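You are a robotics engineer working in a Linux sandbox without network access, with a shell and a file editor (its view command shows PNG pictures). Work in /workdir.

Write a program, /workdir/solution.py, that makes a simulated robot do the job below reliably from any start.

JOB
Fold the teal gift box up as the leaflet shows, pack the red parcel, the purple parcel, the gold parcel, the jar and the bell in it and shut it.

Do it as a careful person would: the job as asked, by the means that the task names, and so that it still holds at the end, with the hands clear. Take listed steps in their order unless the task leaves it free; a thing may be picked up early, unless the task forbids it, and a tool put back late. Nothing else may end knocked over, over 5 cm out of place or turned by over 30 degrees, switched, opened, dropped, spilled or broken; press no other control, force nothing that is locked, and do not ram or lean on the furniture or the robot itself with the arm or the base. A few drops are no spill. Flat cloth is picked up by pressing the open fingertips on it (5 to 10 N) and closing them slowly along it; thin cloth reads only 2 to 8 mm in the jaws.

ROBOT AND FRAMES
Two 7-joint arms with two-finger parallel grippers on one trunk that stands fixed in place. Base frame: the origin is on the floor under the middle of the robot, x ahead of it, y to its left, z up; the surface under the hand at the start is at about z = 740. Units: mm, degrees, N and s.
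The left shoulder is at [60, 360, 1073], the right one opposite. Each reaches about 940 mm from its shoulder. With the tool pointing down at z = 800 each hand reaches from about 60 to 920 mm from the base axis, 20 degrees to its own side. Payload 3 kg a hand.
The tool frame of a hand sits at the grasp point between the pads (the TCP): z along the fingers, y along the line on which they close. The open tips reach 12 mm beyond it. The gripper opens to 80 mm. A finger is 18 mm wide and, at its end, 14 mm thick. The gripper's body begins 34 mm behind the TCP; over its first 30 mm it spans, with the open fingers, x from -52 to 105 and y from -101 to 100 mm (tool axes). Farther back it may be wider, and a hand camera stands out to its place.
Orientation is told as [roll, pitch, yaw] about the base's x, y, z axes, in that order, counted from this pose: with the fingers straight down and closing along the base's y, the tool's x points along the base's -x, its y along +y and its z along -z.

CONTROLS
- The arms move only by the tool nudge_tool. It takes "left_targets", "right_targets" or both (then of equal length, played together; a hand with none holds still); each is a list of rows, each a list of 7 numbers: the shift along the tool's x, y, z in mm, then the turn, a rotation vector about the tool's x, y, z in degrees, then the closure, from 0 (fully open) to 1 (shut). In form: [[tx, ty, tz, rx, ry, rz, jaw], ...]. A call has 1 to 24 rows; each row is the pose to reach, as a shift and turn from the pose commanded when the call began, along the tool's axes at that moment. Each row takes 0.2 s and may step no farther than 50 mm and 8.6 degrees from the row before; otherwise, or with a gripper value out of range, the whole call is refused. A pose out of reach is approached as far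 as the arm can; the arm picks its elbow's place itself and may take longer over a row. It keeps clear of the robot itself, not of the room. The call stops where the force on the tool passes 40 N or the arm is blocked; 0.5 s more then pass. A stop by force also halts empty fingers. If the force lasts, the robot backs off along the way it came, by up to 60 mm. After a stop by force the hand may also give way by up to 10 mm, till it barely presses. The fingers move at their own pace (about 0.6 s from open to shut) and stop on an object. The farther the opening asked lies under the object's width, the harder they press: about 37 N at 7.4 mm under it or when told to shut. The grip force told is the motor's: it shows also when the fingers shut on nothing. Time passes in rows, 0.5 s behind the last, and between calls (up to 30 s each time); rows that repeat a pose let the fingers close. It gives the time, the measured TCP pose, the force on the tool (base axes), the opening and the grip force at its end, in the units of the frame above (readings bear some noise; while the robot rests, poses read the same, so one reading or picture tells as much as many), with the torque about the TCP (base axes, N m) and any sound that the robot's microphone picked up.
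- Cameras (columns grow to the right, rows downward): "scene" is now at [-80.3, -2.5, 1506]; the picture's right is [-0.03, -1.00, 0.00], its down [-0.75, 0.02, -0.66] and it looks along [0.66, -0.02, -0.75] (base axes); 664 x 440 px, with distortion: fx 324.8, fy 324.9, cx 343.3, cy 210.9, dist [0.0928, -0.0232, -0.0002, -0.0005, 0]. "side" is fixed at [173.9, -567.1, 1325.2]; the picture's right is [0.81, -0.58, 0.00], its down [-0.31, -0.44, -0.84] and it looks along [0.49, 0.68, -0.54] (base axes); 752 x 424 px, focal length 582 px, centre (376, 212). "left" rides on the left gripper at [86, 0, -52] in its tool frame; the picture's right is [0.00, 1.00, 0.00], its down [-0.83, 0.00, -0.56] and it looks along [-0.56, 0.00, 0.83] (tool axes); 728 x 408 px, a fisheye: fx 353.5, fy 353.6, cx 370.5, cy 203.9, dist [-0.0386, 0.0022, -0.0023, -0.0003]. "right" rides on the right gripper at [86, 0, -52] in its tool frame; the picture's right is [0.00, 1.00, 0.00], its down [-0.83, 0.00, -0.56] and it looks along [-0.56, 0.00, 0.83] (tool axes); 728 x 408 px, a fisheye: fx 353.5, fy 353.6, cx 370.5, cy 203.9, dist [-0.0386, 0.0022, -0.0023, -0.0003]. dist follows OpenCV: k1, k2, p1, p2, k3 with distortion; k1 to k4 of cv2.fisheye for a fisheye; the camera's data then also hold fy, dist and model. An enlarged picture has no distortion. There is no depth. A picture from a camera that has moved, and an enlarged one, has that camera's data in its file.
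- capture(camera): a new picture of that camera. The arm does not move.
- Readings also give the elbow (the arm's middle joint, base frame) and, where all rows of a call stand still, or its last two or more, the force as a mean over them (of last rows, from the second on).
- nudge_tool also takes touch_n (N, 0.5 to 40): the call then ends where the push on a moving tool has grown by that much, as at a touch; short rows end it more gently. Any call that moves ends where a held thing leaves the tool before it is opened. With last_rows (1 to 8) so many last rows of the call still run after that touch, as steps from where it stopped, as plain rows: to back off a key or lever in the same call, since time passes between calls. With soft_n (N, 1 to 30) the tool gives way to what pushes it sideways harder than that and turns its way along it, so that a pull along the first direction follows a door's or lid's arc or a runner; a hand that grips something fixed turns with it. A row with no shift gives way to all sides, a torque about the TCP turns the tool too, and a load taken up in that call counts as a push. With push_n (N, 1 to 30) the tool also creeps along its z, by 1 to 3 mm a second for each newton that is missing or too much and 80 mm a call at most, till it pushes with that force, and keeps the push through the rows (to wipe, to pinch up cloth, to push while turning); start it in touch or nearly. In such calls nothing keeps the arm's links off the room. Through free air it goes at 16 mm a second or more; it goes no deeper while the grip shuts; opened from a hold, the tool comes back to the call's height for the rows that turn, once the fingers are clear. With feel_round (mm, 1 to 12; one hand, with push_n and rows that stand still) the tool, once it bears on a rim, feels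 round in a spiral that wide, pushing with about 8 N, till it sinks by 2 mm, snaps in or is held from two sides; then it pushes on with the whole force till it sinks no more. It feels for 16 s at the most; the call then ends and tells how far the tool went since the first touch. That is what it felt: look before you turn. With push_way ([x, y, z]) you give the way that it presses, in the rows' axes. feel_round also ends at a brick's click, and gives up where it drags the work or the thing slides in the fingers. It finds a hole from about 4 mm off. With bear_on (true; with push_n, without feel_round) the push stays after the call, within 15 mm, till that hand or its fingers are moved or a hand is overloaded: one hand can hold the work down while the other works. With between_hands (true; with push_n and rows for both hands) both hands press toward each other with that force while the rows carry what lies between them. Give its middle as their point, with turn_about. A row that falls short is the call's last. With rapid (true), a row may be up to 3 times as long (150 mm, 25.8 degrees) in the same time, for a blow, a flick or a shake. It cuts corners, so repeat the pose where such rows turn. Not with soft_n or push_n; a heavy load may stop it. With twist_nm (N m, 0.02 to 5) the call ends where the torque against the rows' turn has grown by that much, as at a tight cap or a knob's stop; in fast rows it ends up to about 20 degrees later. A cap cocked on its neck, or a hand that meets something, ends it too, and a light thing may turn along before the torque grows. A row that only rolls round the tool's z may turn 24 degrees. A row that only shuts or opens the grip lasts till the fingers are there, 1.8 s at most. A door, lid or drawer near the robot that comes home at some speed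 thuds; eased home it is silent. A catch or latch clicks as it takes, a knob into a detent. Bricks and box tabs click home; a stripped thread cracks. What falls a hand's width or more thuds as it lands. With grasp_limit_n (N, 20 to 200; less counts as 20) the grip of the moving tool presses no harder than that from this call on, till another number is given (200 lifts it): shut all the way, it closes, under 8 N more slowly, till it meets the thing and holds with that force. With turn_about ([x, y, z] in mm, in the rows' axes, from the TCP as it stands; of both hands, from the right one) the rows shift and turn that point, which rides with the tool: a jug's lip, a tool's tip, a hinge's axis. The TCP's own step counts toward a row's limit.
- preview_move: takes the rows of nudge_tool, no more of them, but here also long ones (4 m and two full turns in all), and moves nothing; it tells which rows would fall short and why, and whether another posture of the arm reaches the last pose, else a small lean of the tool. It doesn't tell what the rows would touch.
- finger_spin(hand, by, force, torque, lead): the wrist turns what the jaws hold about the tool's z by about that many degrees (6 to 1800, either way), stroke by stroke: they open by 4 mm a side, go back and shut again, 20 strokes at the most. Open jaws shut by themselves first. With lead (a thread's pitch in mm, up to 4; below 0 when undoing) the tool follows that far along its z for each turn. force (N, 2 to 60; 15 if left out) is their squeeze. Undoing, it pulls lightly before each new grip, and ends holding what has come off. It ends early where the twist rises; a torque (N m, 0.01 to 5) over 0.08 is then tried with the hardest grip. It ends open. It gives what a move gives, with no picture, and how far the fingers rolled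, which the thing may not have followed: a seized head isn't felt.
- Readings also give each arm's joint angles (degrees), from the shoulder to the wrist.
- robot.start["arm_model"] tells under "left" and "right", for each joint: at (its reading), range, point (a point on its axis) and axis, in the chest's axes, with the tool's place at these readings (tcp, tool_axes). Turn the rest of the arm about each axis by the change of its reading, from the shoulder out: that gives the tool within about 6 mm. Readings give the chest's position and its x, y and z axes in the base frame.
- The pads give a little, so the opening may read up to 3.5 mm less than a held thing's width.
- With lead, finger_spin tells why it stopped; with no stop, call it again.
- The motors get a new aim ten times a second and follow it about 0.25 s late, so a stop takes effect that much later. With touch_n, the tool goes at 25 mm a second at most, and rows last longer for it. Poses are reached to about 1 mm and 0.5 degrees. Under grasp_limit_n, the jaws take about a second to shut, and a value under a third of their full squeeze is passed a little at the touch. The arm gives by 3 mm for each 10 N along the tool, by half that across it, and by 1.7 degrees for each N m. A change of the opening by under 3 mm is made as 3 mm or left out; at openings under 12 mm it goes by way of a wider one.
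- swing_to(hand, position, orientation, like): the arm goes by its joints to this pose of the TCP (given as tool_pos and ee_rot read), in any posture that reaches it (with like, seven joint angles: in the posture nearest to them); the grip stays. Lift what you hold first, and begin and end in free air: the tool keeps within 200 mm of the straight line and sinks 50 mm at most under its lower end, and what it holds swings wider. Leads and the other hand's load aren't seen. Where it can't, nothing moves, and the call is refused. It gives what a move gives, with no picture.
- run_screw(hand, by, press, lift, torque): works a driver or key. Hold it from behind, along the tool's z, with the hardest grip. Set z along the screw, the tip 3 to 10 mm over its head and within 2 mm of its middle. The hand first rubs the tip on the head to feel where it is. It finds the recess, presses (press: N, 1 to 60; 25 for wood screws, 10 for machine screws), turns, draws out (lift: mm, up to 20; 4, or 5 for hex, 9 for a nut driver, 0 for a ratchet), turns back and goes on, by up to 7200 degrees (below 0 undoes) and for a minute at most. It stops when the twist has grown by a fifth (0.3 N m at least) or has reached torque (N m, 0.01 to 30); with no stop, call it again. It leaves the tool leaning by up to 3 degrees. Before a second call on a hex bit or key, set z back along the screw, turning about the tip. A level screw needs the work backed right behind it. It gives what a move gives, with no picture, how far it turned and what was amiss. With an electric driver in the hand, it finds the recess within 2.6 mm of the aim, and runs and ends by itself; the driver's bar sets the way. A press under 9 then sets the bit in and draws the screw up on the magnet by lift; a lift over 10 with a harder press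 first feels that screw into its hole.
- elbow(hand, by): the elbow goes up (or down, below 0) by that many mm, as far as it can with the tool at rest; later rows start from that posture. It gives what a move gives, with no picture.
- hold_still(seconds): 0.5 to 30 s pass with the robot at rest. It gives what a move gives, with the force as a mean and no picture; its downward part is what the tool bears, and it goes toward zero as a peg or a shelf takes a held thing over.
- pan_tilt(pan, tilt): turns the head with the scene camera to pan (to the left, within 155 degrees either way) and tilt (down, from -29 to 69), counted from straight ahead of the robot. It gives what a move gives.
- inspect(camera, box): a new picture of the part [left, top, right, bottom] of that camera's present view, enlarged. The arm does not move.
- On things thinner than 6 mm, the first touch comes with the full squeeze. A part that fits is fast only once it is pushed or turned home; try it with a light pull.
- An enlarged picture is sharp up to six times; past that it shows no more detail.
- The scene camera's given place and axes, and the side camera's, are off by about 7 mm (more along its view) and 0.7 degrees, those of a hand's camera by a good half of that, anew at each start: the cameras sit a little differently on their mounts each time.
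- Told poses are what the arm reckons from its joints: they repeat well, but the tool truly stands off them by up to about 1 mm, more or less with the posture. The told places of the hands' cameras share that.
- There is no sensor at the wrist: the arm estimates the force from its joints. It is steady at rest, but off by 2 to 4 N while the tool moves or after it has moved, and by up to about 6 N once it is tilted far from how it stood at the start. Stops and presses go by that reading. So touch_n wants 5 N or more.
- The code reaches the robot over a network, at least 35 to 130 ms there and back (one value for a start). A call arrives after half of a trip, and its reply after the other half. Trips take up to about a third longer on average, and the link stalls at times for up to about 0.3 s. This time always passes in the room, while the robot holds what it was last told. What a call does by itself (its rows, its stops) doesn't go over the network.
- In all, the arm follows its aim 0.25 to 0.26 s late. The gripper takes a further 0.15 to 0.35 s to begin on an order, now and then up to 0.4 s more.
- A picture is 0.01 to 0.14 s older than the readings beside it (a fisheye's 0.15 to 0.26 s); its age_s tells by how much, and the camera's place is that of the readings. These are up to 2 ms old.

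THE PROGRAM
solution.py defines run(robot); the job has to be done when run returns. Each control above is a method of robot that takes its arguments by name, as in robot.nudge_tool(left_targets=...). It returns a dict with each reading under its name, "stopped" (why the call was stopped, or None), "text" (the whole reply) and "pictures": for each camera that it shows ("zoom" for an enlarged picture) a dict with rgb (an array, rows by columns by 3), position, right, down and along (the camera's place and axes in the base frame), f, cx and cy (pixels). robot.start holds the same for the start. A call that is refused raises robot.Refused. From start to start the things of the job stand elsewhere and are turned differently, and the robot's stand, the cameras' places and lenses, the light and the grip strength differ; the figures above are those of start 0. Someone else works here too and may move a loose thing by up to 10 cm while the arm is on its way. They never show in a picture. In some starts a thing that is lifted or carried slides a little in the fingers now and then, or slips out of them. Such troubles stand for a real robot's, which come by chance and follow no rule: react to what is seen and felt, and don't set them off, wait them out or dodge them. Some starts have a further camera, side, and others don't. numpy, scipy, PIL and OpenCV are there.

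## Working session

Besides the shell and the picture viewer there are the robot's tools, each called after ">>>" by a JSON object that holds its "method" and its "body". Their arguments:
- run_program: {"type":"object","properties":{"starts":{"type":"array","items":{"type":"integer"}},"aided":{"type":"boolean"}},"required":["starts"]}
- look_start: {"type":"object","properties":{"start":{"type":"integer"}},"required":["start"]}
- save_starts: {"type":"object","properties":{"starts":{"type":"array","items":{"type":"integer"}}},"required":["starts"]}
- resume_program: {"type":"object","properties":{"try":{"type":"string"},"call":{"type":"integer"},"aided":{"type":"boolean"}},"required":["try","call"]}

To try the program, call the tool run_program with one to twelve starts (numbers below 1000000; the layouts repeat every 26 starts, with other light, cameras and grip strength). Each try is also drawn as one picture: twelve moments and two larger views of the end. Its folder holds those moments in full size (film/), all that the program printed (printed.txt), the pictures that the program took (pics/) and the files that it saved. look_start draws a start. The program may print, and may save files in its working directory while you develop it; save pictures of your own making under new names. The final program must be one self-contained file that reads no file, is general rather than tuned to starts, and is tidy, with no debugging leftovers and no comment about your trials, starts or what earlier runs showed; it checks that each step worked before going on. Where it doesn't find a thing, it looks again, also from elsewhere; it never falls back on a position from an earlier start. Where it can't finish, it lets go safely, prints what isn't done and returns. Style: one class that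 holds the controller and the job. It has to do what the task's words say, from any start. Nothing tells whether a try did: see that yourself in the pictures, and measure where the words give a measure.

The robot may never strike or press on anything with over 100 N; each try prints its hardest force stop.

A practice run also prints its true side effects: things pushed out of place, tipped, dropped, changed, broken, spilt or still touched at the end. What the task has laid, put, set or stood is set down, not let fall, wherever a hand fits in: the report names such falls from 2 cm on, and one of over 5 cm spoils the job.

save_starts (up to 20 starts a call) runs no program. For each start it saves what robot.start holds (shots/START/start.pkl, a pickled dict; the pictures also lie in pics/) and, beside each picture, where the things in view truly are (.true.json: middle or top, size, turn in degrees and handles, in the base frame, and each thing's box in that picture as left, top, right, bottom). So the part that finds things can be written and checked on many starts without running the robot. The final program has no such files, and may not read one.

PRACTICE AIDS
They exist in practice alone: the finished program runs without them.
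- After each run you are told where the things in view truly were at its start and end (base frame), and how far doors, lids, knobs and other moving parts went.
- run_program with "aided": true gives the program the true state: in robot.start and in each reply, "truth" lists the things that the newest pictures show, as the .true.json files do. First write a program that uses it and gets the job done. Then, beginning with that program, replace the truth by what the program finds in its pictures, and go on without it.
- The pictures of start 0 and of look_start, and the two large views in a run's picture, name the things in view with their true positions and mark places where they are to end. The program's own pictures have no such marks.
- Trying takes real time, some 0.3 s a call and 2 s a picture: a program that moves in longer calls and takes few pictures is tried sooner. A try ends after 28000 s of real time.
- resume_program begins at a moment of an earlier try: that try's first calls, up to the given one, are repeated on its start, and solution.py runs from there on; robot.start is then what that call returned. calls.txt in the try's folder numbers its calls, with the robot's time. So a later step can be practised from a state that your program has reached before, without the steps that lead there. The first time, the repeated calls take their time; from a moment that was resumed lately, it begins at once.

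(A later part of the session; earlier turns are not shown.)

```bash
cd /workdir; cat src/h_front.py src/i_lid.py src/k_shut.py
```

```text
    # ------------------------------------------------------------------ the front wall

    def raise_front(self):
        """Hook a pad's upper ledge under the strip that overhangs the table and swing it up."""
        axes = turn(U, 22) @ tool(180, -14)

        def ledge(v, height, up=18):
            return self.at(vec(30, v, height), axes, 80, -V, 40, up)

        def pose(angle, out=0):
            length, up = (87, 18) if angle < 68 else (70, 0)
            return ledge(FRONT_V - length * cos(angle) - (1.5 + out) * sin(angle),
                         1.5 + length * sin(angle) - (1.5 + out) * cos(angle), up)

        self.go(1, ledge(-186, 110), ledge(-186, 20), ledge(-186, -4), ledge(-174, -4), ledge(-162, -4))
        self.go(1, *[pose(angle) for angle in (3, 8, 15, 23, 31, 39, 48, 57, 66, 75, 84, 92, 96, 96)])
        self.go(1, pose(84), pose(70), pose(58), pose(48), pose(45, 8), raised(pose(45, 8), 10),
                ledge(-170, 90), ledge(-185, 125))
        self.angle['front wall'] = 44

    def roll_front(self):
        """Push the front wall up against the ears and the rest of the strip over them."""
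        def way(angle):
            return vec(0, -cos(angle), sin(angle))

        def pose(wall, curl, length, tip, back, out=0):
            top = min(90, max(curl / 2, curl - 12))
            point = (vec(30, FRONT_V, 1.5) + 45 * way(wall) + 7 * way(wall + top)
                     + length * way(wall + curl) + (1.5 + out) * way(wall + curl - 90))
            return self.at(point, turn(U, tip) @ tool(180, -14), 37, V, 37 / 2 + back)

        def curled(curl):
            length, tip = (np.interp(curl, (46, 70, 80, 100, 112, 124, 135), values) for values in (
                (35, 36, 27, 27, 28, 31, 36), (5, 12, 16, 16, 12, 6, 0)))
            return pose(90, curl, length, tip, 10 * (curl < 75), -3)

        start = self.angle['front wall'] + 1
        bent = np.clip(self.angle['wall top'] + self.angle['inner wall'], 0, 92)
        self.go(1, raised(pose(start, bent, 34, 5, 10, 28), 55), pose(start, bent, 34, 5, 10, 28),
                pose(start, bent, 34, 5, 10, 5),
                *[pose(wall, bent + 8, 34, 5, 10) for wall in np.linspace(min(start + 10, 90), 90, 5)])
        self.go(1, *[curled(curl) for curl in (22, 34, 46, 58, 70, 80, 90, 100) if curl > bent + 7])
        self.angle.update({'front wall': 50, 'wall top': 55, 'inner wall': 5})
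        curl = 106
        for _ in range(14):
            self.go(1, curled(curl), step=8)
            force = self.reading(1, 'wrist_force')[2]
            if force > 12:
                self.go(1, *[curled(94)] * 4)
            elif curl == 135:
                self.angle.update({'front wall': 89, 'wall top': 90, 'inner wall': 50})
                return
            curl = min(curl + 6 * (force < 24), 135)
        check(False, 'the strip is jammed on an ear')

    def lock_front(self):
        """Squeeze the inner wall against the front wall and press its tabs into their slots."""
        def pose(span, height, opening, tip=0):
            return self.at(vec(30, FRONT_V - 1.5 + span / 2, height), turn(U, tip) @ tool(180), opening)

        self.go(1, pose(37, 21, 37), pose(33, 17, 30), pose(30, 13, 30), pose(30, 10, 30))
        self.go(1, pose(27, 11, 23), pose(24, 11, 23), pose(23, 11, 23))
        self.go(1, pose(20, 12, 0), pose(17, 12, 0), pose(15, 12, 0), pose(13, 12, 0))
        for cycles in (10, 4, 4):
            for tip in (12, -12) * cycles:
                if self.opening(1) < 9.7:
                    break
                self.go(1, pose(self.opening(1), 14, 0, tip), swing=6)
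            self.go(1, pose(10, 12, 6.5), pose(10, 12, 6.5), swing=6)
            for height in (2, -1):
                if self.clicks < 2:
                    self.go(1, pose(10, height, 6.5), step=2)
            if self.clicks >= 2:
                break
            self.go(1, pose(10, 12, 6.5), pose(10, 14, 0, 12), pose(10, 14, 0, -12), swing=6)
        self.go(1, pose(10, 11, 6.5), pose(10, 12, 30), pose(10, 12, 30), pose(10, 90, 30))
        self.angle.update({'front wall': 89.5, 'wall top': 84, 'inner wall': 96})
        check(self.clicks, 'the tabs have not clicked')

    def fold_front(self):
        """Roll the front strip over the ears, while the left hand holds the back of the base."""
        creases = {'front wall': (0, 92)}
        if self.angle['wall top']:
            creases.update({'wall top': (0, 100), 'inner wall': (0, 100)})
        self.settle(FOLDING)
        self.hover({1: self.at(vec(90, -150, 130), tool(180, -14), 80),
                    -1: self.at(vec(-80, 60, 110), tool(0, -10), 80)}, creases, SWIVEL)
        self.hold_down(-1, -55, 82, 80, 8)
        if self.angle['front wall'] < 30:
            self.raise_front()
            self.look({'front wall': (0, 60)})
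            check(self.angle['front wall'] > 30, 'the front wall has not come up')
        self.roll_front()
        self.rise(-1, 100)
        self.go(-1, self.at(vec(-220, 60, 130), tool(0), 80))
        self.lock_front()

    # ------------------------------------------------------------------ the lid

    @staticmethod
    def lid_frame(wall, slope=None):
        """The lid's hinge, the way along the lid and its inner normal, for a back wall's angle."""
        slope = wall if slope is None else slope
        along = vec(0, cos(slope), sin(slope))
        return (vec(0, BACK_V, 1.5) + (LID_V - BACK_V) * vec(0, cos(wall), sin(wall)), along,
                np.cross(U, along))

    def pinch(self, crease, flat, normal, aside, lean, angle, opening, out):
        """The hand astride a panel that is folded by an angle, leant along the panel's crease."""
        way = flat * cos(angle) + normal * sin(angle)
        z, x = -way * cos(lean) - aside * sin(lean), way * sin(lean) - aside * cos(lean)
        return self.at(crease + out * way, np.c_[x, np.cross(z, x), z], opening)

    def at_flap(self, wall, angle, opening, out=19):
        hinge, along, normal = self.lid_frame(wall)
        return self.pinch(hinge + (FLAP_V - LID_V) * along - 80 * U, along, normal, -U, 55,
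                          angle, opening, out)

    def at_wing(self, side, wall, angle, opening, out=17):
        hinge, along, normal = self.lid_frame(wall)
        return self.pinch(hinge + 93 * along + side * WING_U * U, side * U, normal, along, 22,
                          angle, opening, out)

    def tipped(self, waypoint, angle):
        """A waypoint carried along as the tray is tipped, lifted a little and drawn into reach."""
        pivot, box, _ = self.at(vec(0, FRONT_V - 1.5, 0), np.eye(3), 0, up=TIP)
        tip = box @ turn(U, angle) @ box.T
        shift = vec(min(500 - self.place[0], 0) * angle / 42, 0, 1.5 * min(angle, 14))
        return pivot + tip @ (waypoint[0] - pivot) + shift, tip @ waypoint[1], waypoint[2]

    def raise_back(self):
        """Tip the tray so that the flap can be pinched, and lift the lid by it as the tray sinks."""
        wall, flap = self.angle['back wall'], self.angle['flap']
        tips = np.linspace(0, max(42 - wall, 0), 11)
        try:
            self.go(1, *[self.tipped(self.at_front(1, 12, 0), tip) for tip in tips], holding=True)
            self.go(-1, *[self.tipped(self.at_flap(wall, flap, opening, out), tips[-1]) for opening, out
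                          in ((80, 75), (80, 19), (0, 19), (0, 19), (0, 19))])
            check(1.2 < self.opening(-1) < 6, 'the flap is not in the grip')
        except RuntimeError:
            self.back_off(-1)
            if self.opening(1) > 7:
                self.go(1, self.at_front(1, 14, 0), self.at_front(1, 11, 0), step=10, swing=4)
            raise
        self.move({1: [self.tipped(self.at_front(1, 12 - (tip == 0), 0), tip) for tip in tips[::-1]],
                   -1: [self.tipped(self.at_flap(angle, flap, 0), tip)
                        for angle, tip in zip(np.linspace(wall, 62, 11), tips[::-1])]})
        self.angle['back wall'] = 40
        self.sweep(-1, lambda angle: self.at_flap(angle, flap, 0), 62, 94, 3)
        self.sweep(-1, lambda angle: self.at_flap(angle, flap, 0), 94, 59)

    def sweep(self, hand, pose, start, end, dwell=0):
        """Carry a pinched panel through an arc, and let the crease set there."""
        angles = np.linspace(start, end, int(abs(end - start) / 7.3) + 2)
        self.go(hand, *[pose(angle) for angle in angles[1:]], holding=True)
        check(self.opening(hand) > 1, 'the card has slipped out')
        if dwell:
            self.wait(dwell)

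    def fold_wing(self, side, rest):
        """Pinch a wing, fold it over and bring it back to where it stays."""
        def pose(angle, opening=0, out=17):
            return self.at_wing(side, 49, angle, opening, out)

        start = self.angle[f'{HAND[side]} wing']
        self.go(side, raised(pose(start, 70, 80), 55), raised(pose(start, 70, 48), 18),
                raised(pose(start, 70), 6), pose(start, 70), *[pose(start)] * 3)
        check(1.2 < self.opening(side) < 6, 'the wing is not in the grip')
        self.angle[f'{HAND[side]} wing'] = 52
        self.sweep(side, pose, start, 94, 3)
        self.sweep(side, pose, 94, rest)

    def fold_lid(self):
        """Bend the back wall up and fold the flap and both wings; one hand always holds the lid."""
        folds = dict.fromkeys(('flap', 'left wing', 'right wing'), (0, 76))
        self.settle(LIDDING)
        if self.angle['back wall']:
            self.hover({1: self.at_front(1, 110, 30)}, {'back wall': (0, 60), **folds})
        self.go(-1, self.at(vec(-250, min(150, 650 - self.place[0]), 240), tool(150), 80))
        self.set_elbow(-1)
        self.take_tray(1, 12)
        self.raise_back()
        flap, self.angle['flap'] = self.angle['flap'], 60
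        self.sweep(-1, lambda angle: self.at_flap(59, angle, 0), flap, 108, 3)
        self.sweep(-1, lambda angle: self.at_flap(59, angle, 0), 108, 62)
        self.sweep(-1, lambda wall: self.at_flap(wall, 62, 0), 59, 49)
        self.go(1, *[self.at_front(1, height, 40) for height in (11, 11, 85)],
                self.at(vec(220, 0, 170), tool(150, -20), 70))
        self.set_elbow(1)
        self.fold_wing(1, 53)
        self.go(-1, self.at_flap(49, 62, 30), self.at_flap(49, 62, 30), self.at_flap(49, 62, 30, 60),
                self.at(vec(-230, 150, 250), tool(60), 70))
        self.set_elbow(-1)
        self.fold_wing(-1, 78)
        self.go(-1, *[self.at_wing(-1, 49, 78, 50, out) for out in (17, 17, 60)],
                self.at(vec(-250, 100, 270), tool(20), 70))
        self.go(1, *[self.at_wing(1, 45, 53, opening, out)
                     for opening, out in ((0, 17), (30, 17), (30, 17), (30, 70))])
        self.hover({1: self.at(vec(150, -40, 170), tool(140), 60)}, {'back wall': (20, 60), **folds})
        check(min(self.angle[name] for name in folds) > 35, 'the flap or a wing has not stayed folded')

    # ------------------------------------------------------------------ shutting

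    def at_corner(self, side, slope, wing, out=0, lift=0):
        """A wing's free edge on the outer pad, with the other fingertip on the lid."""
        pitch = min(25, 170 - slope)
        hinge, along, normal = self.lid_frame(min(self.angle['back wall'] + (slope - 126) / 2, 90), slope)
        deep = WING_WIDTH * sin(wing) - 1.5 * cos(wing)
        ledge = 9 * cos(pitch) + 9 * sin(pitch) - 3
        roll = np.degrees(np.arctan2(ledge, 80) + np.arcsin((deep + 1.5) / np.hypot(ledge, 80)))
        edge = WING_U + WING_WIDTH * cos(wing) + 1.5 * sin(wing) + out
        return self.at(hinge + 98 * along + side * edge * U + (deep - lift) * normal,
                       turn(along, -side * roll) @ turn(U, slope - 180 + pitch) @ tool(90),
                       80, side * U, 40, 9)

    def tip_lid(self):
        """Push the lid over with the left hand; the right is a stop in front of the tray."""
        def stop(out, height=30):
            return self.at(vec(-50, FRONT_V - 1.5 - out, height), turn(U, 22) @ tool(90), 80, V, 8.5)

        def push(slope):
            hinge, along, normal = self.lid_frame(min(slope - bend, 90), slope)
            lean = (70 - slope) / 3.5
            up = max(slope, 90 + lean)
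            depth = np.interp(slope, (52, 95, 126), (6, 20, 14)) * vec(0, cos(up), sin(up))
            point = hinge + (FLAP_V - LID_V) * along - 1.5 * normal - depth - 75 * U
            return self.at(point, turn(U, lean) @ tool(90), 0, -V, 9)

        bend = np.clip(self.angle['lid'], 0, 46)
        start = min(self.angle['back wall'] + bend, 126) - 7
        self.go(1, stop(25, 100), stop(15))
        self.go(-1, raised(push(start), 75), push(start))
        self.confirm()
        self.go(1, stop(1), step=8)
        self.angle.update({'back wall': 70, 'lid': 30})
        self.go(-1, *map(push, np.linspace(start, 138, int((138 - start) / 6) + 2)))
        self.wait(2)
        self.go(-1, push(132), push(126))
        self.go(1, stop(12), stop(35, 45), self.at(vec(230, -110, 100), tool(100), 80),
                *[self.at(vec(240, 40, 160), tool(90), 80)] * 2)
        away = raised(push(124), 20), raised(push(122), 60)
        self.angle.update({'back wall': min(126 - bend, 89), 'lid': max(bend, 37)})
        self.look({'lid': (20, 75)})
        check(self.angle['back wall'] + self.angle['lid'] > 118, 'the lid has not come over')
        self.go(1, *[self.at_corner(1, 126, 52, out, lift) for out, lift in CORNER_APPROACH])
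        self.go(-1, *away, self.at(vec(-200, 70, 220), tool(60), 80))
        self.set_elbow(-1)
        self.go(-1, *[self.at_corner(-1, 126, 52, out, lift) for out, lift in CORNER_APPROACH])

    def enter_wings(self):
        """Press both wings in and lower the lid till they stand between the sides."""
        def both(*poses):
            self.move({side: [self.at_corner(side, *pose) for pose in poses] for side in HAND})

        both((126, 52, 0), (126, 58, -1), (126, 66, -1.5), (126, 74, -2), (126, 82, -2), (127, 89, -3))
        both(*[(slope, 89, -3) for slope in range(130, 149, 3)], (148, 89, 4), (148, 89, 13),
             (150, 89, 24), (154, 89, 24), (157, 89, 24))
        self.go(1, self.at_corner(1, 156, 89, 24, 10), *[self.at_corner(1, 156, 89, 50, 60)] * 2)
        self.angle.update({'back wall': 90, 'lid': 66, 'left wing': 87, 'right wing': 87})

    def tuck_flap(self):
        """Bend the flap in behind the front wall and press the lid home."""
        def stop(out, height=42):
            lean = np.interp(self.stretch(-1, 15, 85, self.place), (630, 680), (-37, -28))
            return self.at(vec(15, BACK_V + 1.5 + out, height), turn(U, lean) @ tool(-90), 80, -V, 8.5)

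        def tuck(slope, flap, bite=0, lift=0, roll=11):
            hinge, along, _ = self.lid_frame(90, slope)
            point = hinge + (FLAP_V - LID_V) * along + vec(
                25, 26 * cos(flap) + 1.5 * sin(flap) + bite, 26 * sin(flap) - 1.5 * cos(flap) + lift)
            return self.at(point, turn(U, roll) @ tool(180, -6), 50, -V, 25)

        def home(roll, height):
            return self.at(vec(25, FRONT_V, height), turn(U, roll) @ tool(180, -6), 80, -V, 40)

        def aside(waypoint):
            return (waypoint[0] - 110 * turn(Z, self.place[2]) @ U, *waypoint[1:])

        def pressed(*poses):
            self.move({-1: [stop(-0.6 * pose[2]) for pose in poses], 1: [tuck(*pose) for pose in poses]})

        leave = self.at_corner(-1, 156, 89, 24, 10), self.at_corner(-1, 156, 89, 60, 60)
        self.look({'lid': (55, 75)})
        self.go(1, self.at(vec(150, -40, 180), tool(150), 50))
        self.set_elbow(1)
        self.go(1, *[
            tuck(157, 217, bite, lift, 6) for bite, lift in ((-8, 70), (-8, 25), (-7, 6), (-6, 0))])
        self.go(-1, *leave, self.at(vec(-190, 130, 140), tool(0, -10), 80))
        self.set_elbow(-1, SWIVEL)
        self.go(-1, aside(stop(15, 70)), stop(12, 50), stop(1))
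        pressed((157, 217, 0, 0, 7), (157, 226, 1, 0, 8), (157, 235, 2, 0, 9), (157, 245, 3, 0, 10),
                (157.5, 255, 4), (158, 262, 5), (159, 268, 5))
        pressed((162, 268, 5), (164, 268, 5), (166, 268, 4.5), (167.5, 268, 4))
        self.move({-1: [stop(-2)] * 3, 1: [(*tuck(167.5, 268, 4)[:2], 80)] * 3})
        self.go(-1, stop(8), aside(stop(12, 80)), self.at(vec(-220, 60, 150), tool(-10), 80))
        self.go(1, *[home(9 - 4 * step, 51 + step) for step in range(5)])
        self.wait(3)
        self.go(1, home(-7, 60), home(-5, 70), home(0, 110), self.at(vec(170, -110, 130), tool(140), 80))
        self.angle.update({'back wall': 88, 'lid': 92, 'flap': 88})

    def lid_is_shut(self):
        """Measure the lid, starting from each of the ways in which it may stand."""
        self.station({1: self.at(vec(150, -130, 140), tool(130), 80),
                      -1: self.at(vec(-190, 100, 280), tool(60), 80)})
        self.overview = self.take('scene')
        noted, guesses, views, fits = self.place, self.around(90, range(-24, 25, 12)), self.views(), []
        for wall, lid, flap, wing in LID_STANCES:
            self.angle = stance = {**self.angle, 'back wall': wall, 'lid': lid, 'flap': flap,
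                                   'left wing': wing, 'right wing': wing}
            for self.place in (noted, self.search_box(self.overview, guesses)):
                self.angle = dict(stance)
                self.match_box(views, {'lid': (lid - 16, lid + 16), 'back wall': (wall - 8, wall + 8)})
                fits.append((sum(self.support.values()), self.place, self.angle))
        _, self.place, self.angle = max(fits, key=lambda fit: fit[0])
        self.confirm()
        return self.angle['back wall'] + self.angle['lid'] > 174

    def shut(self):
        if not self.lid_is_shut() and self.angle['back wall'] < 70:
            self.settle(SHUTTING)
        if not self.lid_is_shut():
            self.tip_lid()
            self.enter_wings()
            self.tuck_flap()
            check(self.lid_is_shut(), 'the lid stands open')
```

```bash
cd /workdir; cat src/j_pack.py; cat tools/dry.py
```

```text
    # ------------------------------------------------------------------ packing

    def region(self, centre=(0, 0), radius=np.inf):
        """The part of the table where a present may be, within a radius of a point."""
        return ((GRID[..., 0] > self.edge) & (GRID[..., 1] > self.table_end + 10)
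                & (self.clearance(GRID, [*BOX, *PRESENTS]) > 10)
                & (np.linalg.norm(GRID[..., :2] - centre, axis=-1) < radius))

    def search_presents(self):
        """Note where the presents that are still to be packed show in a new overview."""
        self.overview = self.take('scene')
        for name in PRESENTS:
            if name not in self.packed:
                self.see_present(name, self.overview, self.region())

    def see_present(self, name, view, region):
        """Look for a present in a part of the table; tells how far it is from its noted place."""
        place = self.search_present(name, view, region)
        if place is None:
            return np.inf
        noted = self.things.get(name, [place])[0]
        self.note_present(name, place)
        swing = abs((place[2] - noted[2] + 90) % 180 - 90) * ('parcel' in name)
        return np.hypot(np.linalg.norm(place[:2] - noted[:2]), swing)

    def note_box(self):
        """Note the open box and what it holds among the things that stand on the table."""
        def spot(u, v, yaw=0):
            return vec(*self.at(vec(u, v, 0), DOWN, 0)[0][:2], self.place[2] + yaw)

        for name, (middle, half) in BOX.items():
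            self.things[name] = spot(*middle), vec(*half), 0
        for name, middle in self.packed.items():
            self.note_present(name, spot(*middle, 90))

    def seek(self, name):
        """Make sure that a present has a noted place; if need be, scan the table with a hand."""
        for y in (-100, 100, 300):
            if name not in self.things:
                hand = 1 if y < 200 else -1
                self.go(hand, *[(self.reachable(hand, vec(self.edge + 200, y, TABLE + 300)),
                                 tool(0, 15), 80)] * 2)
                self.see_present(name, self.take(HAND[hand]), self.region())
                self.park(hand)
        check(name in self.things, f'the {name} is not found')

    def hover_present(self, hand, name):
        """Bring a hand over a present and measure it from there."""
        self.rise(hand, 150)
        for height in (150, 150, 260, 150):
            noted = self.things[name][0][:2]
            over = self.reachable(hand, vec(*noted, TABLE + height))
            self.go(hand, *[(over, tool(self.grasp_yaws(hand, name)[0]), 80)] * 2)
            off = self.see_present(name, self.take(HAND[hand]), self.region(noted, height + 20))
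            if off < 30 and height < 200:
                return
        del self.things[name]
        check(False, f'the {name} is not where it was seen')

    def grasp_yaws(self, hand, name):
        """The yaws at which a hand can take a present, the handiest first."""
        place = self.things[name][0]
        way = place[:2] - SHOULDER[hand]
        handy = np.degrees(np.arctan2(way[1], way[0])) + 10 * hand
        if 'parcel' in name:
            return [handy + (place[2] - handy + 90) % 180 - 90]
        return [handy + hand * offset for offset in (30, 50, 10, 70, -10, 90, -30, -50, -70)]

    @staticmethod
    def hand_points(position, axes, opening):
        fingers = [(x, side * (opening / 2 + out), z) for x in (-9, 0, 9) for side in (-1, 1)
                   for out, z in ((0, TIP), (7, TIP), (14.5, TIP), (16, -6), (26, -23))]
        return np.r_[fingers, HAND_BODY] @ axes.T + position

    def plan_grasp(self, hand, name):
        """The grasp that keeps best clear of other things, and its shift from the present's middle.

        At the end of its reach the hand leans outward and takes a parcel by its nearer end.
        A grasp that has been tried in vain gives way to others.
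        """
        place = self.things[name][0]
        width, height, _ = PRESENTS[name][2]

        def grasp(yaw, shift, slack):
            point = vec(*place[:2], TABLE + height) + shift * vec(cos(yaw), sin(yaw), 0)
            way = np.r_[point[:2] - SHOULDER[hand], 0]
            lean = max(np.linalg.norm(way) - VERTICAL_REACH, 0) / 2.9
            axes = turn(unit(np.cross(way, Z)), min(lean, 26)) @ tool(yaw)
            waypoint = point - TIP * axes[:, 2], axes, width + slack
            room = self.clearance(self.hand_points(*waypoint), [name]).min()
            tries = sum(np.linalg.norm(waypoint[0] - position) + 30 * abs(axes - other).max() < 8
                        for position, other, _ in self.grasps)
            cost = abs(shift) / 6 + lean / 2 + 3 * max(lean - 24, 0) + 4 * tries
            return min(room, 8) + slack / 5 - cost, waypoint, shift

        shifts = (0, -15, 15, -32) if 'parcel' in name else (0,)
        return max((grasp(yaw, shift, slack) for yaw in self.grasp_yaws(hand, name)
                    for shift in shifts for slack in (22, 16, 10)), key=lambda plan: plan[0])[1:]

    def check_hold(self, hand, name):
        check(abs(self.opening(hand) - PRESENTS[name][2][0] + 1) < 4 and self.squeeze(hand) > 2.5,
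              f'the {name} is not in the grip')
        self.narrowest[name] = min(self.narrowest[name], self.opening(hand))

    def pick(self, hand, name, grasp):
        """Close gently on a present and lift it over the height of the box's walls.

        The parcels are frail, so the opening asked allows for the gripper's strength.
        """
        width, height, gentle = PRESENTS[name][2]
        noted = self.things[name][0]
        self.go(hand, raised(grasp, 70), *[raised(grasp, 52 - height)] * 2)
        check(self.see_present(name, self.take(HAND[hand]), self.region(noted[:2], 60)) < 9,
              f'the {name} has been moved')
        self.note_present(name, noted)
        check(self.lower(hand, grasp) < 6, f'a finger has met something beside the {name}')
        held = *grasp[:2], min(gentle + (self.strength - 30) / 20, self.narrowest[name] - 1.8)
        self.go(hand, *[(*grasp[:2], width + 6)] * 2)
        self.go(hand, held, held, held)
        self.check_hold(hand, name)
        self.go(hand, raised(held, 6), raised(held, 25), raised(held, CARRY), holding=True)
        self.check_hold(hand, name)

    def fetch(self, name):
        """Pick a present up with the hand that reaches it; tells that hand and its grip's shift."""
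        self.seek(name)
        place = self.things[name][0]
        farthest = VERTICAL_REACH if place[1] > self.place[1] else 950
        hand = 1 if 310 < np.linalg.norm(place[:2] - SHOULDER[1]) < farthest else -1
        if hand < 0:
            self.park(1)
        self.hover_present(hand, name)
        grasp, shift = self.plan_grasp(hand, name)
        self.grasps.append(grasp)
        self.pick(hand, name, grasp)
        return hand, shift

    def set_aside(self, name, hand, shift, zone, goal):
        """Set a held present on a free spot, out of the box's way and handy for the right hand."""
        position, axes, gentle = self.aim[hand]
        width, height, _ = PRESENTS[name][2]
        yaw = self.tilt_and_yaw(hand, axes)[2]
        offset = height * Z + shift * vec(cos(yaw), sin(yaw), 0) - TIP * axes[:, 2]
        spots = GRID[::3, ::3].reshape(-1, 3)
        right, own = (beyond(np.linalg.norm(spots[:, :2] - SHOULDER[side], axis=1), 370, 750)
                      for side in (1, hand))
        free = (own == 0) & (spots[:, 0] > self.edge + 65) & (spots[:, 1] > self.table_end + 60)
        check(free.any(), f'there is no room for the {name}')
        spots, right = spots[free], right[free]
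        self.note_present(name, vec(0, 0, yaw))
        taken = np.vstack([*self.laid_at(zone, [goal]),
                           *self.laid_at(BLANK, np.linspace(self.place, goal, 4))])
        outline = np.r_[self.hand_points(offset, axes, width + 16), self.body(name, (0, 0, yaw)) - TABLE * Z]
        room = np.minimum(self.gap(name, taken + TABLE * Z - spots[:, None]).min(1),
                          self.clearance(outline + spots[:, None], [name]).min(1))
        cost = 2 * right + np.linalg.norm(spots - position, axis=1) / 5 - 10 * np.minimum(room, 28)
        for _ in range(4):
            spot = spots[cost.argmin()]
            held = spot + offset, axes, gentle
            self.rise(hand, held[0][2] - TABLE + CARRY)
            self.go(hand, raised(held, CARRY), raised(held, 40), step=25, holding=True)
            if self.lower(hand, held) < 12:
                break
            cost += 1000 * (np.linalg.norm(spots - spot, axis=1) < 70)
        self.note_present(name, vec(*spot[:2], yaw))
        loose = *self.aim[hand][:2], width + 16
        self.go(hand, loose, loose, loose, raised(loose, 90))

    def put(self, name, shift):
        """Set the held present down in the box; a parcel first pushes its neighbours along.

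        Tells whether the box was in its place and the present found room.
        """
        _, _, (width, height, _), (down, push, u, v) = PRESENTS[name]
        gentle = self.aim[1][2]
        axes = tool(90 if 'parcel' in name else 180)

        def pose(u, up, opening=gentle, v=v + shift):
            return self.at(vec(u, v, height + 3 + up), axes, opening)

        while self.stretch(1, down, v, self.place) > VERTICAL_REACH + 5 and down < 0:
            down = push = u = down + 4
        if name == 'purple parcel':
            down = max(down, self.packed['red parcel'][0] + 68)
        self.go(1, pose(230, CARRY - 3, v=-10), pose(max(down, 40), CARRY - 3, v=-10), holding=True)
        if self.look() > 25:
            return False
        self.go(1, pose(down, CARRY - 3, v=-10), pose(down, CARRY - 9), holding=True)
        if self.look() > 9:
            return False
        over = self.lower(1, pose(down, 3))
        if over > 13:
            self.go(1, pose(down, CARRY - 3), holding=True)
            return False
        height += over + 3 * (over > 1)
        self.go(1, pose(down, 3), pose(push, 3), step=6, holding=True)
        self.go(1, pose(u, 3), pose(u, 0), pose(u, -0.5), step=12, holding=True)
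        self.check_hold(1, name)
        free = u - 1.5 * np.sign(u) * (abs(u) > 50)
        self.go(1, *[pose(free, up, width + 5) for up in (0, 0, 0, 20, 70)])
        for other, (other_u, other_v) in self.packed.items():
            if 'parcel' in name and other_u < down:
                self.packed[other] = min(other_u, push - 50 * (1 + ('red' in other and 'gold' in name))), other_v
        self.packed[name] = u, v
        return True

    def pack(self, name):
        """Take one present from wherever it lies to its place in the box."""
        for _ in range(3):
            hand, shift = self.fetch(name)
            if hand > 0 and self.aim[1][1][2, 2] < -cos(2):
                break
            self.set_aside(name, hand, shift, PACKING['zone'], self.place)
            if hand < 0:
                self.park(-1)
        else:
            check(False, f'the {name} stays out of reach')
        position, axes, gentle = self.aim[1]
        u, v, _ = (position - vec(*self.place[:2], 0)) @ turn(Z, self.place[2])
        if u < 255 and v > 80:
            self.go(1, (self.at(vec(255, v, 0), DOWN, 0)[0] * (1, 1, 0) + position * Z, axes, gentle), holding=True)
        if not self.put(name, shift):
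            self.note_box()
            self.set_aside(name, 1, shift, PACKING['zone'], self.place)
            check(False, f'the {name} has found no room in the box')
        self.note_box()
        inside = self.see_present(name, self.take('right'), self.region(self.things[name][0][:2], 40))
        self.go(1, self.at(vec(230, -10, 130), tool(120), 60))
        if inside > 25:
            del self.packed[name]
            check(False, f'the {name} is not seen in its place')

    def pack_presents(self):
        self.settle(PACKING)
        self.note_box()
        for name in PRESENTS:
            if name not in self.packed:
                self.pack(name)
"""Dry run of final.py on the kinematic mock: reach, joint margins, arm gap, clearance per step."""
import sys; sys.path.insert(0,'/workdir')
import final, pickle, json, glob, numpy as np, inspect, collections
from final import *
from mock import Mock
final.check=lambda c,t:None
class M(Mock):
    def nudge_tool(s,**k):
        for h in ('left','right'):
            t=k.get(h+'_targets')
            if t:
                assert len(t)<=24; p=np.zeros(3); r=Rotation.identity()
                for x in t:
                    q=Rotation.from_rotvec(x[3:6],degrees=True)
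                    assert np.linalg.norm(np.array(x[:3])-p)<50 and np.degrees((r.inv()*q).magnitude())<8.6,(s.tag,x); p=np.array(x[:3]); r=q
        return super().nudge_tool(**k)
    def hold_still(s,seconds): s.t+=seconds; return s.read()
STEPS='calibrate rock prise drag hover_side slide hold_down push_side fold_ear fold_side raise_front roll_front lock_front fold_front take_tray raise_back fold_wing fold_lid hover_present pick set_aside put pack tip_lid enter_wings tuck_flap lid_is_shut settle run'.split()
class Dry(GiftBoxJob):
    def __init__(s,n):
        s.n=n; super().__init__(M(n,quiet=True)); s.clear=collections.defaultdict(lambda:(999,'')); s.target=None; s.notes=[]
        s.T={t['name']:t for f in glob.glob(f'/workdir/shots/{n}/pics/*.true.json') for t in json.load(open(f))['things']}
    def take(s,camera,points=None): return s.as_view(camera,s.robot.start['pictures'][camera])
    def calibrate(s):
        b=s.T['teal gift box']; s.balance('scene'); s.balance('left'); s.overview=s.take('scene'); vs=[s.take(c) for c in ('scene','left','right')]
        s.place=s.search_box(vs[0],[vec(*b['centre'][:2],b['yaw'])]); s.fit(vs,[],[24,18,12,8,6,4,3,3],True)
        s.find_blank=lambda:None; s.balance=s.take; s.fit=lambda *a,**k:None; m={k:v.copy() for k,v in s.mount.items()}
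        super().calibrate(); s.mount=m
    def see_present(s,name,view,region):
        if name not in s.things: t=s.T[name]; s.note_present(name,vec(*t['centre'][:2],t['yaw']))
        if view['camera']!='scene': s.target=name
        return 0
    def look(s,c=None): return 0
    def lock_front(s): s.clicks=2; super().lock_front()
    def match_box(s,*a): s.support={0:-abs(s.angle['lid']-s.lid)}; s.angle['lid']=s.lid
    lid=0
    def tuck_flap(s): super().tuck_flap(); s.lid=92
    def rock(s,h,sd): super().rock(h,sd); s.angle[f'{HAND[sd]} side']=16; s.floor[h]=1
    def best_place(s,zone,**a):
        p=super().best_place(zone,**a)
        if p is not s.place and s.angle['left side']>36: s.notes.append(f'{"FLPS"[[id(x["zone"]) for x in (FOLDING,LIDDING,PACKING,SHUTTING)].index(id(zone))]}{p[:2].astype(int)}m{s.zm(zone,[p]):.0f}')
        return p
    def zm(s,zone,places): return 99-max(c.max() for c in s.crowding(zone,places,99).values())
    def path_to(s,g,h,sd):
        p=super().path_to(g,h,sd)
        if np.linalg.norm(g-s.place)>40: s.notes.append(f'path m{s.zm(s.rim[1][s.rim[3]],p):.0f}')
        return p
    def set_aside(s,n,h,*a): super().set_aside(n,h,*a); s.notes.append(f'{HAND[h][0]}>{n[:4]}{s.things[n][0][:2].astype(int)}'); s.target=None
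    def nudge(s,rows,**k):
        names=[f.function for f in inspect.stack(0)]; tag=next(n for n in names if n in STEPS); s.robot.tag=tag
        for name in s.things:
            if name==s.target or (name in [*BOX,*s.packed] and tag not in('pick','set_aside','hover_present')): continue
            others=[o for o in s.things if o!=name]
            c=min(s.clearance(s.hand_points(*w),others).min() for row in rows.values() for w in row)
            s.clear[tag]=min(s.clear[tag],(round(c),name.split()[0]))
        super().nudge(rows,**k)
def one(n):
    j=Dry(n); j.run(); out=[f'{n} t{j.robot.t:.0f} sw{j.robot.swings} edge {j.edge:.0f} '+' '.join(j.notes)]
    by=collections.defaultdict(list)
    for l in j.robot.log: by[l[0]].append(l)
    for tag,L in by.items():
        g=min(l[1] for l in L); e=max(l[2] for l in L); lim=min(l[3] for l in L); dq=max(l[4] for l in L); c=j.clear[tag]
        bad=[x for x,ok in ((f'gap{g}',g>8),(f'err{e}',e<2),(f'{lim[1]}:{lim[0]}',lim[0]>2),(f'dq{dq}',dq<32),(f'{c[1]}{c[0]}',c[0]>5)) if not ok]
        if bad: out.append(f'{tag}[{" ".join(bad)}]')
    return ' '.join(out)
if __name__=='__main__':
    from multiprocessing import Pool
    final.print=lambda *a:None
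    ns=[int(a) for a in sys.argv[1:]] or range(26)
    with Pool(2) as p:
        for o in p.imap(one,ns): print(o,flush=True)
```

```bash
cd /workdir; cat src/c_see.py | head -230; export OMP_NUM_THREADS=1 OPENBLAS_NUM_THREADS=1; time python tools/dry.py 13 3
```

```text
    # ------------------------------------------------------------------ cameras

    def camera(self, view):
        """A view's place and axes (as rows), corrected for how the camera sits on its mount."""
        axes = np.array([view['right'], view['down'], view['along']], float)
        error = self.mount[view['camera']]
        return view['position'] + error[:3] @ axes, turn(error[3:], -1) @ axes

    def project(self, view, points):
        origin, axes = self.camera(view)
        x, y, z = np.moveaxis((points - origin) @ axes.T, -1, 0)
        k = view.get('dist')
        if view.get('model') == 'fisheye':
            radius = np.hypot(x, y) + 1e-9
            off = np.minimum(np.arctan2(radius, z), 1.5)
            gain = off * np.polyval([*k[::-1], 1], off * off) / radius
            x, y = x * gain, y * gain
        else:
            x, y = np.clip(np.array([x, y]) / np.maximum(z, 1), -1.4, 1.4)
            if k is not None:
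                r2 = x * x + y * y
                gain = 1 + r2 * (k[0] + r2 * (k[1] + r2 * k[4]))
                x, y = (x * gain + 2 * k[2] * x * y + k[3] * (r2 + 2 * x * x),
                        y * gain + 2 * k[3] * x * y + k[2] * (r2 + 2 * y * y))
        return np.stack([view['f'] * x + view['cx'],
                         view.get('fy', view['f']) * y + view['cy']], -1)

    def sample(self, view, image, points):
        """The image's values at a two-dimensional array of points in the room."""
        pixels = self.project(view, points).astype(np.float32)
        return cv2.remap(image, pixels, None, cv2.INTER_LINEAR)

    def as_view(self, camera, picture):
        """A picture with its true colours and two measures of teal: a contrast and a share."""
        colour = np.float32(picture['rgb'] * self.tint[camera])
        red, green, blue = np.moveaxis(cv2.GaussianBlur(colour, (0, 0), 0.6), -1, 0)
        contrast = np.minimum(green, blue) - red
        return dict(picture, camera=camera, colour=colour,
                    teal=np.dstack([contrast, contrast / (green + 25)]))

    def balance(self, camera):
        """A new view, from whose most teal part, the blank, the camera's colour cast is learnt."""
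        view = self.take(camera)
        share = cv2.blur(view['teal'][..., 1], (9, 9))
        tint = TEAL / np.median(view['rgb'][share > np.percentile(share, 99.3) - 0.07], 0)
        self.tint[camera] = np.clip(tint / tint[1], 0.7, 1.4)
        return self.as_view(camera, view)

    def take(self, camera, points=None):
        """A new view; with points, enlarged to show just these."""
        if points is None:
            return self.as_view(camera, self.robot.capture(camera=camera)['pictures'][camera])
        pixels = self.project(self.overview, points)
        size = vec(*self.overview['rgb'].shape[1::-1])
        low, high = np.maximum(pixels.min(0) - 12, 0), np.minimum(pixels.max(0) + 12, size)
        reply = self.robot.inspect(camera=camera, box=[int(c) for c in (*low, *high)])
        return self.as_view(camera, reply['pictures']['zoom'])

    def cover(self, view, gain, bodies):
        """The sum of a gain image over the picture of some convex bodies."""
        hulls = [cv2.convexHull(np.int32(self.project(view, body) * 16)) for body in bodies]
        corners = np.vstack(hulls)[:, 0] // 16
        low = np.maximum(corners.min(0) - 2, 0)
        part = gain[low[1]:max(corners[:, 1].max() + 3, 0), low[0]:max(corners[:, 0].max() + 3, 0)]
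        if not part.size:
            return 0.0
        mask = np.zeros(part.shape, np.uint8)
        for hull in hulls:
            cv2.fillConvexPoly(mask, np.int32(hull - 16 * low), 1, shift=4)
        return float((part * mask).sum())

    @staticmethod
    def climb(score, guess, steps):
        """The (x, y, yaw) near a guess that scores best."""
        simplex = guess + np.vstack([np.zeros(3), np.diag(steps)])
        best = minimize(lambda place: -score(place), guess, method='Nelder-Mead', options=dict(
            initial_simplex=simplex, xatol=0.2, fatol=np.inf, maxfev=150))
        return best.x

    # ------------------------------------------------------------------ seeing the box

    def frames(self, place, angle):
        """For each panel, the turn and shift that take it from the flat blank into the room."""
        frames = {None: (turn(Z, place[2]), vec(place[0], place[1], TABLE + 1.5))}
        for name, (parent, _) in PANELS.items():
            axes, shift = frames[parent]
            start, end = self.outline[name][:2]
            fold = turn(unit(end - start), angle[name])
            frames[name] = axes @ fold, shift + axes @ (start - fold @ start)
        return frames

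    def panels(self, place):
        frames = self.frames(place, self.angle)
        return [ring @ frames[name][0].T + frames[name][1] for name, ring in self.outline.items()]

    def within(self, name, points):
        ring = self.outline[name]
        inward = np.cross(Z, np.roll(ring, -1, 0) - ring)
        return (points @ inward.T >= (ring * inward).sum(1)).all(-1)

    def sample_rim(self):
        """Points along the panels' edges: panel, place, outward way, and whether it is a cut."""
        rim = []
        for index, (name, ring) in enumerate(self.outline.items()):
            for start, end in zip(ring, np.roll(ring, -1, 0)):
                count = int(np.linalg.norm(end - start) / 6)
                outward = unit(np.cross(end - start, Z))
                for point in np.linspace(start, end, count + 1, endpoint=False)[1:]:
                    cut = not any(self.within(other, point + outward) for other in PANELS)
                    rim.append((index, point, outward, cut))
        return [np.array(column) for column in zip(*rim)]

    def edges(self, view, frames):
        """Where a view should show teal ending: panel, point and the way out of the teal."""
        index, flat, outward, cut = self.rim
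        origin = self.camera(view)[0]
        axes, shifts = (np.array([frames[name][i] for name in PANELS])[index] for i in (0, 1))
        points = np.einsum('nij,nj->ni', axes, flat) + shifts
        outward = np.einsum('nij,nj->ni', axes, outward)
        facing = (unit(origin - points) * axes[..., 2]).sum(1)
        points += 1.5 * np.sign(facing)[:, None] * axes[..., 2]
        back = unit(origin - points)
        across = unit(np.cross(np.cross(axes[..., 2], outward), back))
        across *= np.sign((across * outward).sum(1))[:, None]
        hidden, backed = np.zeros((2, len(points)), bool)
        for number, name in enumerate(PANELS):
            panel_axes, shift = frames[name]
            eye = (origin - shift) @ panel_axes
            for offset, flags in ((-2.0, hidden), (3.0, backed)):
                ray = (points + offset * across - origin) @ panel_axes
                reach = -eye[2] / np.where(ray[:, 2], ray[:, 2], 1e-9)
                hit = self.within(name, eye + reach[:, None] * ray) & (index != number)
                flags |= hit & (reach > 0) & ((reach < 1) | (flags is backed))
        lined = cut & ((outward * back).sum(1) > 0.4)
        pixels = self.project(view, points)
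        shown = ((pixels > 0) & (pixels < view['rgb'].shape[1::-1])).all(1)
        seen = shown & ~hidden & (lined | ~backed) & (abs(facing) > 0.2)
        return index[seen], points[seen], across[seen]

    def offsets(self, view, points, across, radius):
        """How far out from each point the teal truly ends; nan where it doesn't nearby."""
        steps = np.arange(-radius - 2, radius + 2.1, 0.5)
        profile = self.sample(view, view['teal'], points[:, None] + steps[:, None] * across[:, None])
        contrast, share = np.moveaxis(profile, -1, 0)
        drop = contrast[:, 2:-6] + contrast[:, 3:-5] - contrast[:, 5:-3] - contrast[:, 6:-2]
        inner, outer = share[:, :-8], np.minimum(share[:, 7:-1], share[:, 8:])
        ends = (inner > 0.25) & (outer < np.minimum(inner - 0.2, 0.3)) & (outer != 0)
        ends[:, 1:-1] &= (drop[:, 1:-1] >= drop[:, :-2]) & (drop[:, 1:-1] > drop[:, 2:])
        ends[:, [0, -1]] = False
        best = np.where(ends, abs(steps[4:-4]), np.inf).argmin(1).clip(1, drop.shape[1] - 2)
        rows = np.arange(len(points))
        before, peak, after = (drop[rows, best + i] for i in (-1, 0, 1))
        fine = 0.25 * (after - before) / np.maximum(2 * peak - before - after, 1e-3)
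        return np.where(ends[rows, best], steps[4:-4][best] + fine, np.nan)

    def moves_with(self, name):
        """For each panel, whether it turns with this panel's crease."""
        moving = {None: False}
        for other, (parent, _) in PANELS.items():
            moving[other] = other == name or moving[parent]
        return np.array([moving[other] for other in PANELS])

    def fit(self, views, free, radii, mounts=False, ignored=()):
        """Fit the box's place, the free creases and, if asked, the cameras' mounts to the edges."""
        cameras = list(self.mount) if mounts else []
        spread = vec(50, 50, 20, *[12] * len(free), *[5, 5, 5, 0.5, 0.5, 0.5] * len(cameras))
        moved = np.r_[np.zeros(3 + len(free)), *(self.mount[camera] for camera in cameras)]
        trusted = sum(map(self.moves_with, ignored), np.zeros(len(PANELS))) == 0
        for radius in radii:
            frames = self.frames(self.place, self.angle)
            normal, pull = np.diag(spread ** -2), -moved * spread ** -2
            found, expected = np.zeros((2, len(PANELS)))
            for view in views:
                index, points, across = self.edges(view, frames)
                gap = self.offsets(view, points, across, radius)
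                np.add.at(found, index, abs(gap) < 1.5)
                np.add.at(expected, index, 1)

                def swing(pivot):
                    return np.radians(np.cross(points - pivot, across))

                slopes = [across[:, :2], swing(frames[None][1])[:, 2]]
                for name in free:
                    axes, shift = frames[name]
                    start, end = self.outline[name][:2] @ axes.T + shift
                    slopes.append(swing(start) @ unit(end - start) * self.moves_with(name)[index])
                origin, axes = self.camera(view)
                slopes += [-np.c_[across @ axes.T, swing(origin) @ axes.T] * (view['camera'] == c)
                           for c in cameras]
                slopes = np.column_stack(slopes)
                weight = np.nan_to_num(0.3 / (1 + (3 * gap / radius) ** 2) ** 2) * trusted[index]
                normal += slopes.T * weight @ slopes
                pull += slopes.T * weight @ np.nan_to_num(gap)
            step = np.linalg.solve(normal, pull)
            moved += step
            self.place = self.place + step[:3]
            for name, change in zip(free, step[3:]):
                self.angle[name] += change
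            for camera, change in zip(cameras, step[3 + len(free):].reshape(-1, 6)):
                self.mount[camera] += change
        self.support = dict(zip(PANELS, found))
        return found.sum(), expected.sum()

    def search_box(self, view, *guesses):
        """From some lists of guesses, the place where the box covers most teal and least wood."""
        gain = np.interp(view['teal'][..., 1], (-0.25, -0.1, 0.2, 0.35), (-1, -0.2, -0.2, 1))

        def score(place):
            return self.cover(view, gain, self.panels(place))

        return max((self.climb(score, max(places, key=score), (15, 15, 5)) for places in guesses),
                   key=score)

13 t691 sw39 edge 208 F[312 104]m-20 r>red [ 748 -204] F[312 104]m8 path m12 F[312 104]m8 L[317 208]m17 l>gold[ 340 -108] settle[lj4:0] pick[leaflet5] fold_side[lj4:0 dq35] push_side[gap4 lj4:1 dq43] fold_ear[lj4:0 dq38 jar-7] fold_front[rj4:0] fold_lid[dq33] fold_wing[lj5:0 dq43 left4] tip_lid[gap2] enter_wings[lj4:0] tuck_flap[lj4:1]
3 t608 sw34 edge 315 F[449 248]m18 path m15 F[449 248]m18 push_side[gap7]
real	0m12.971s
user	0m22.510s
sys	0m0.774s
```

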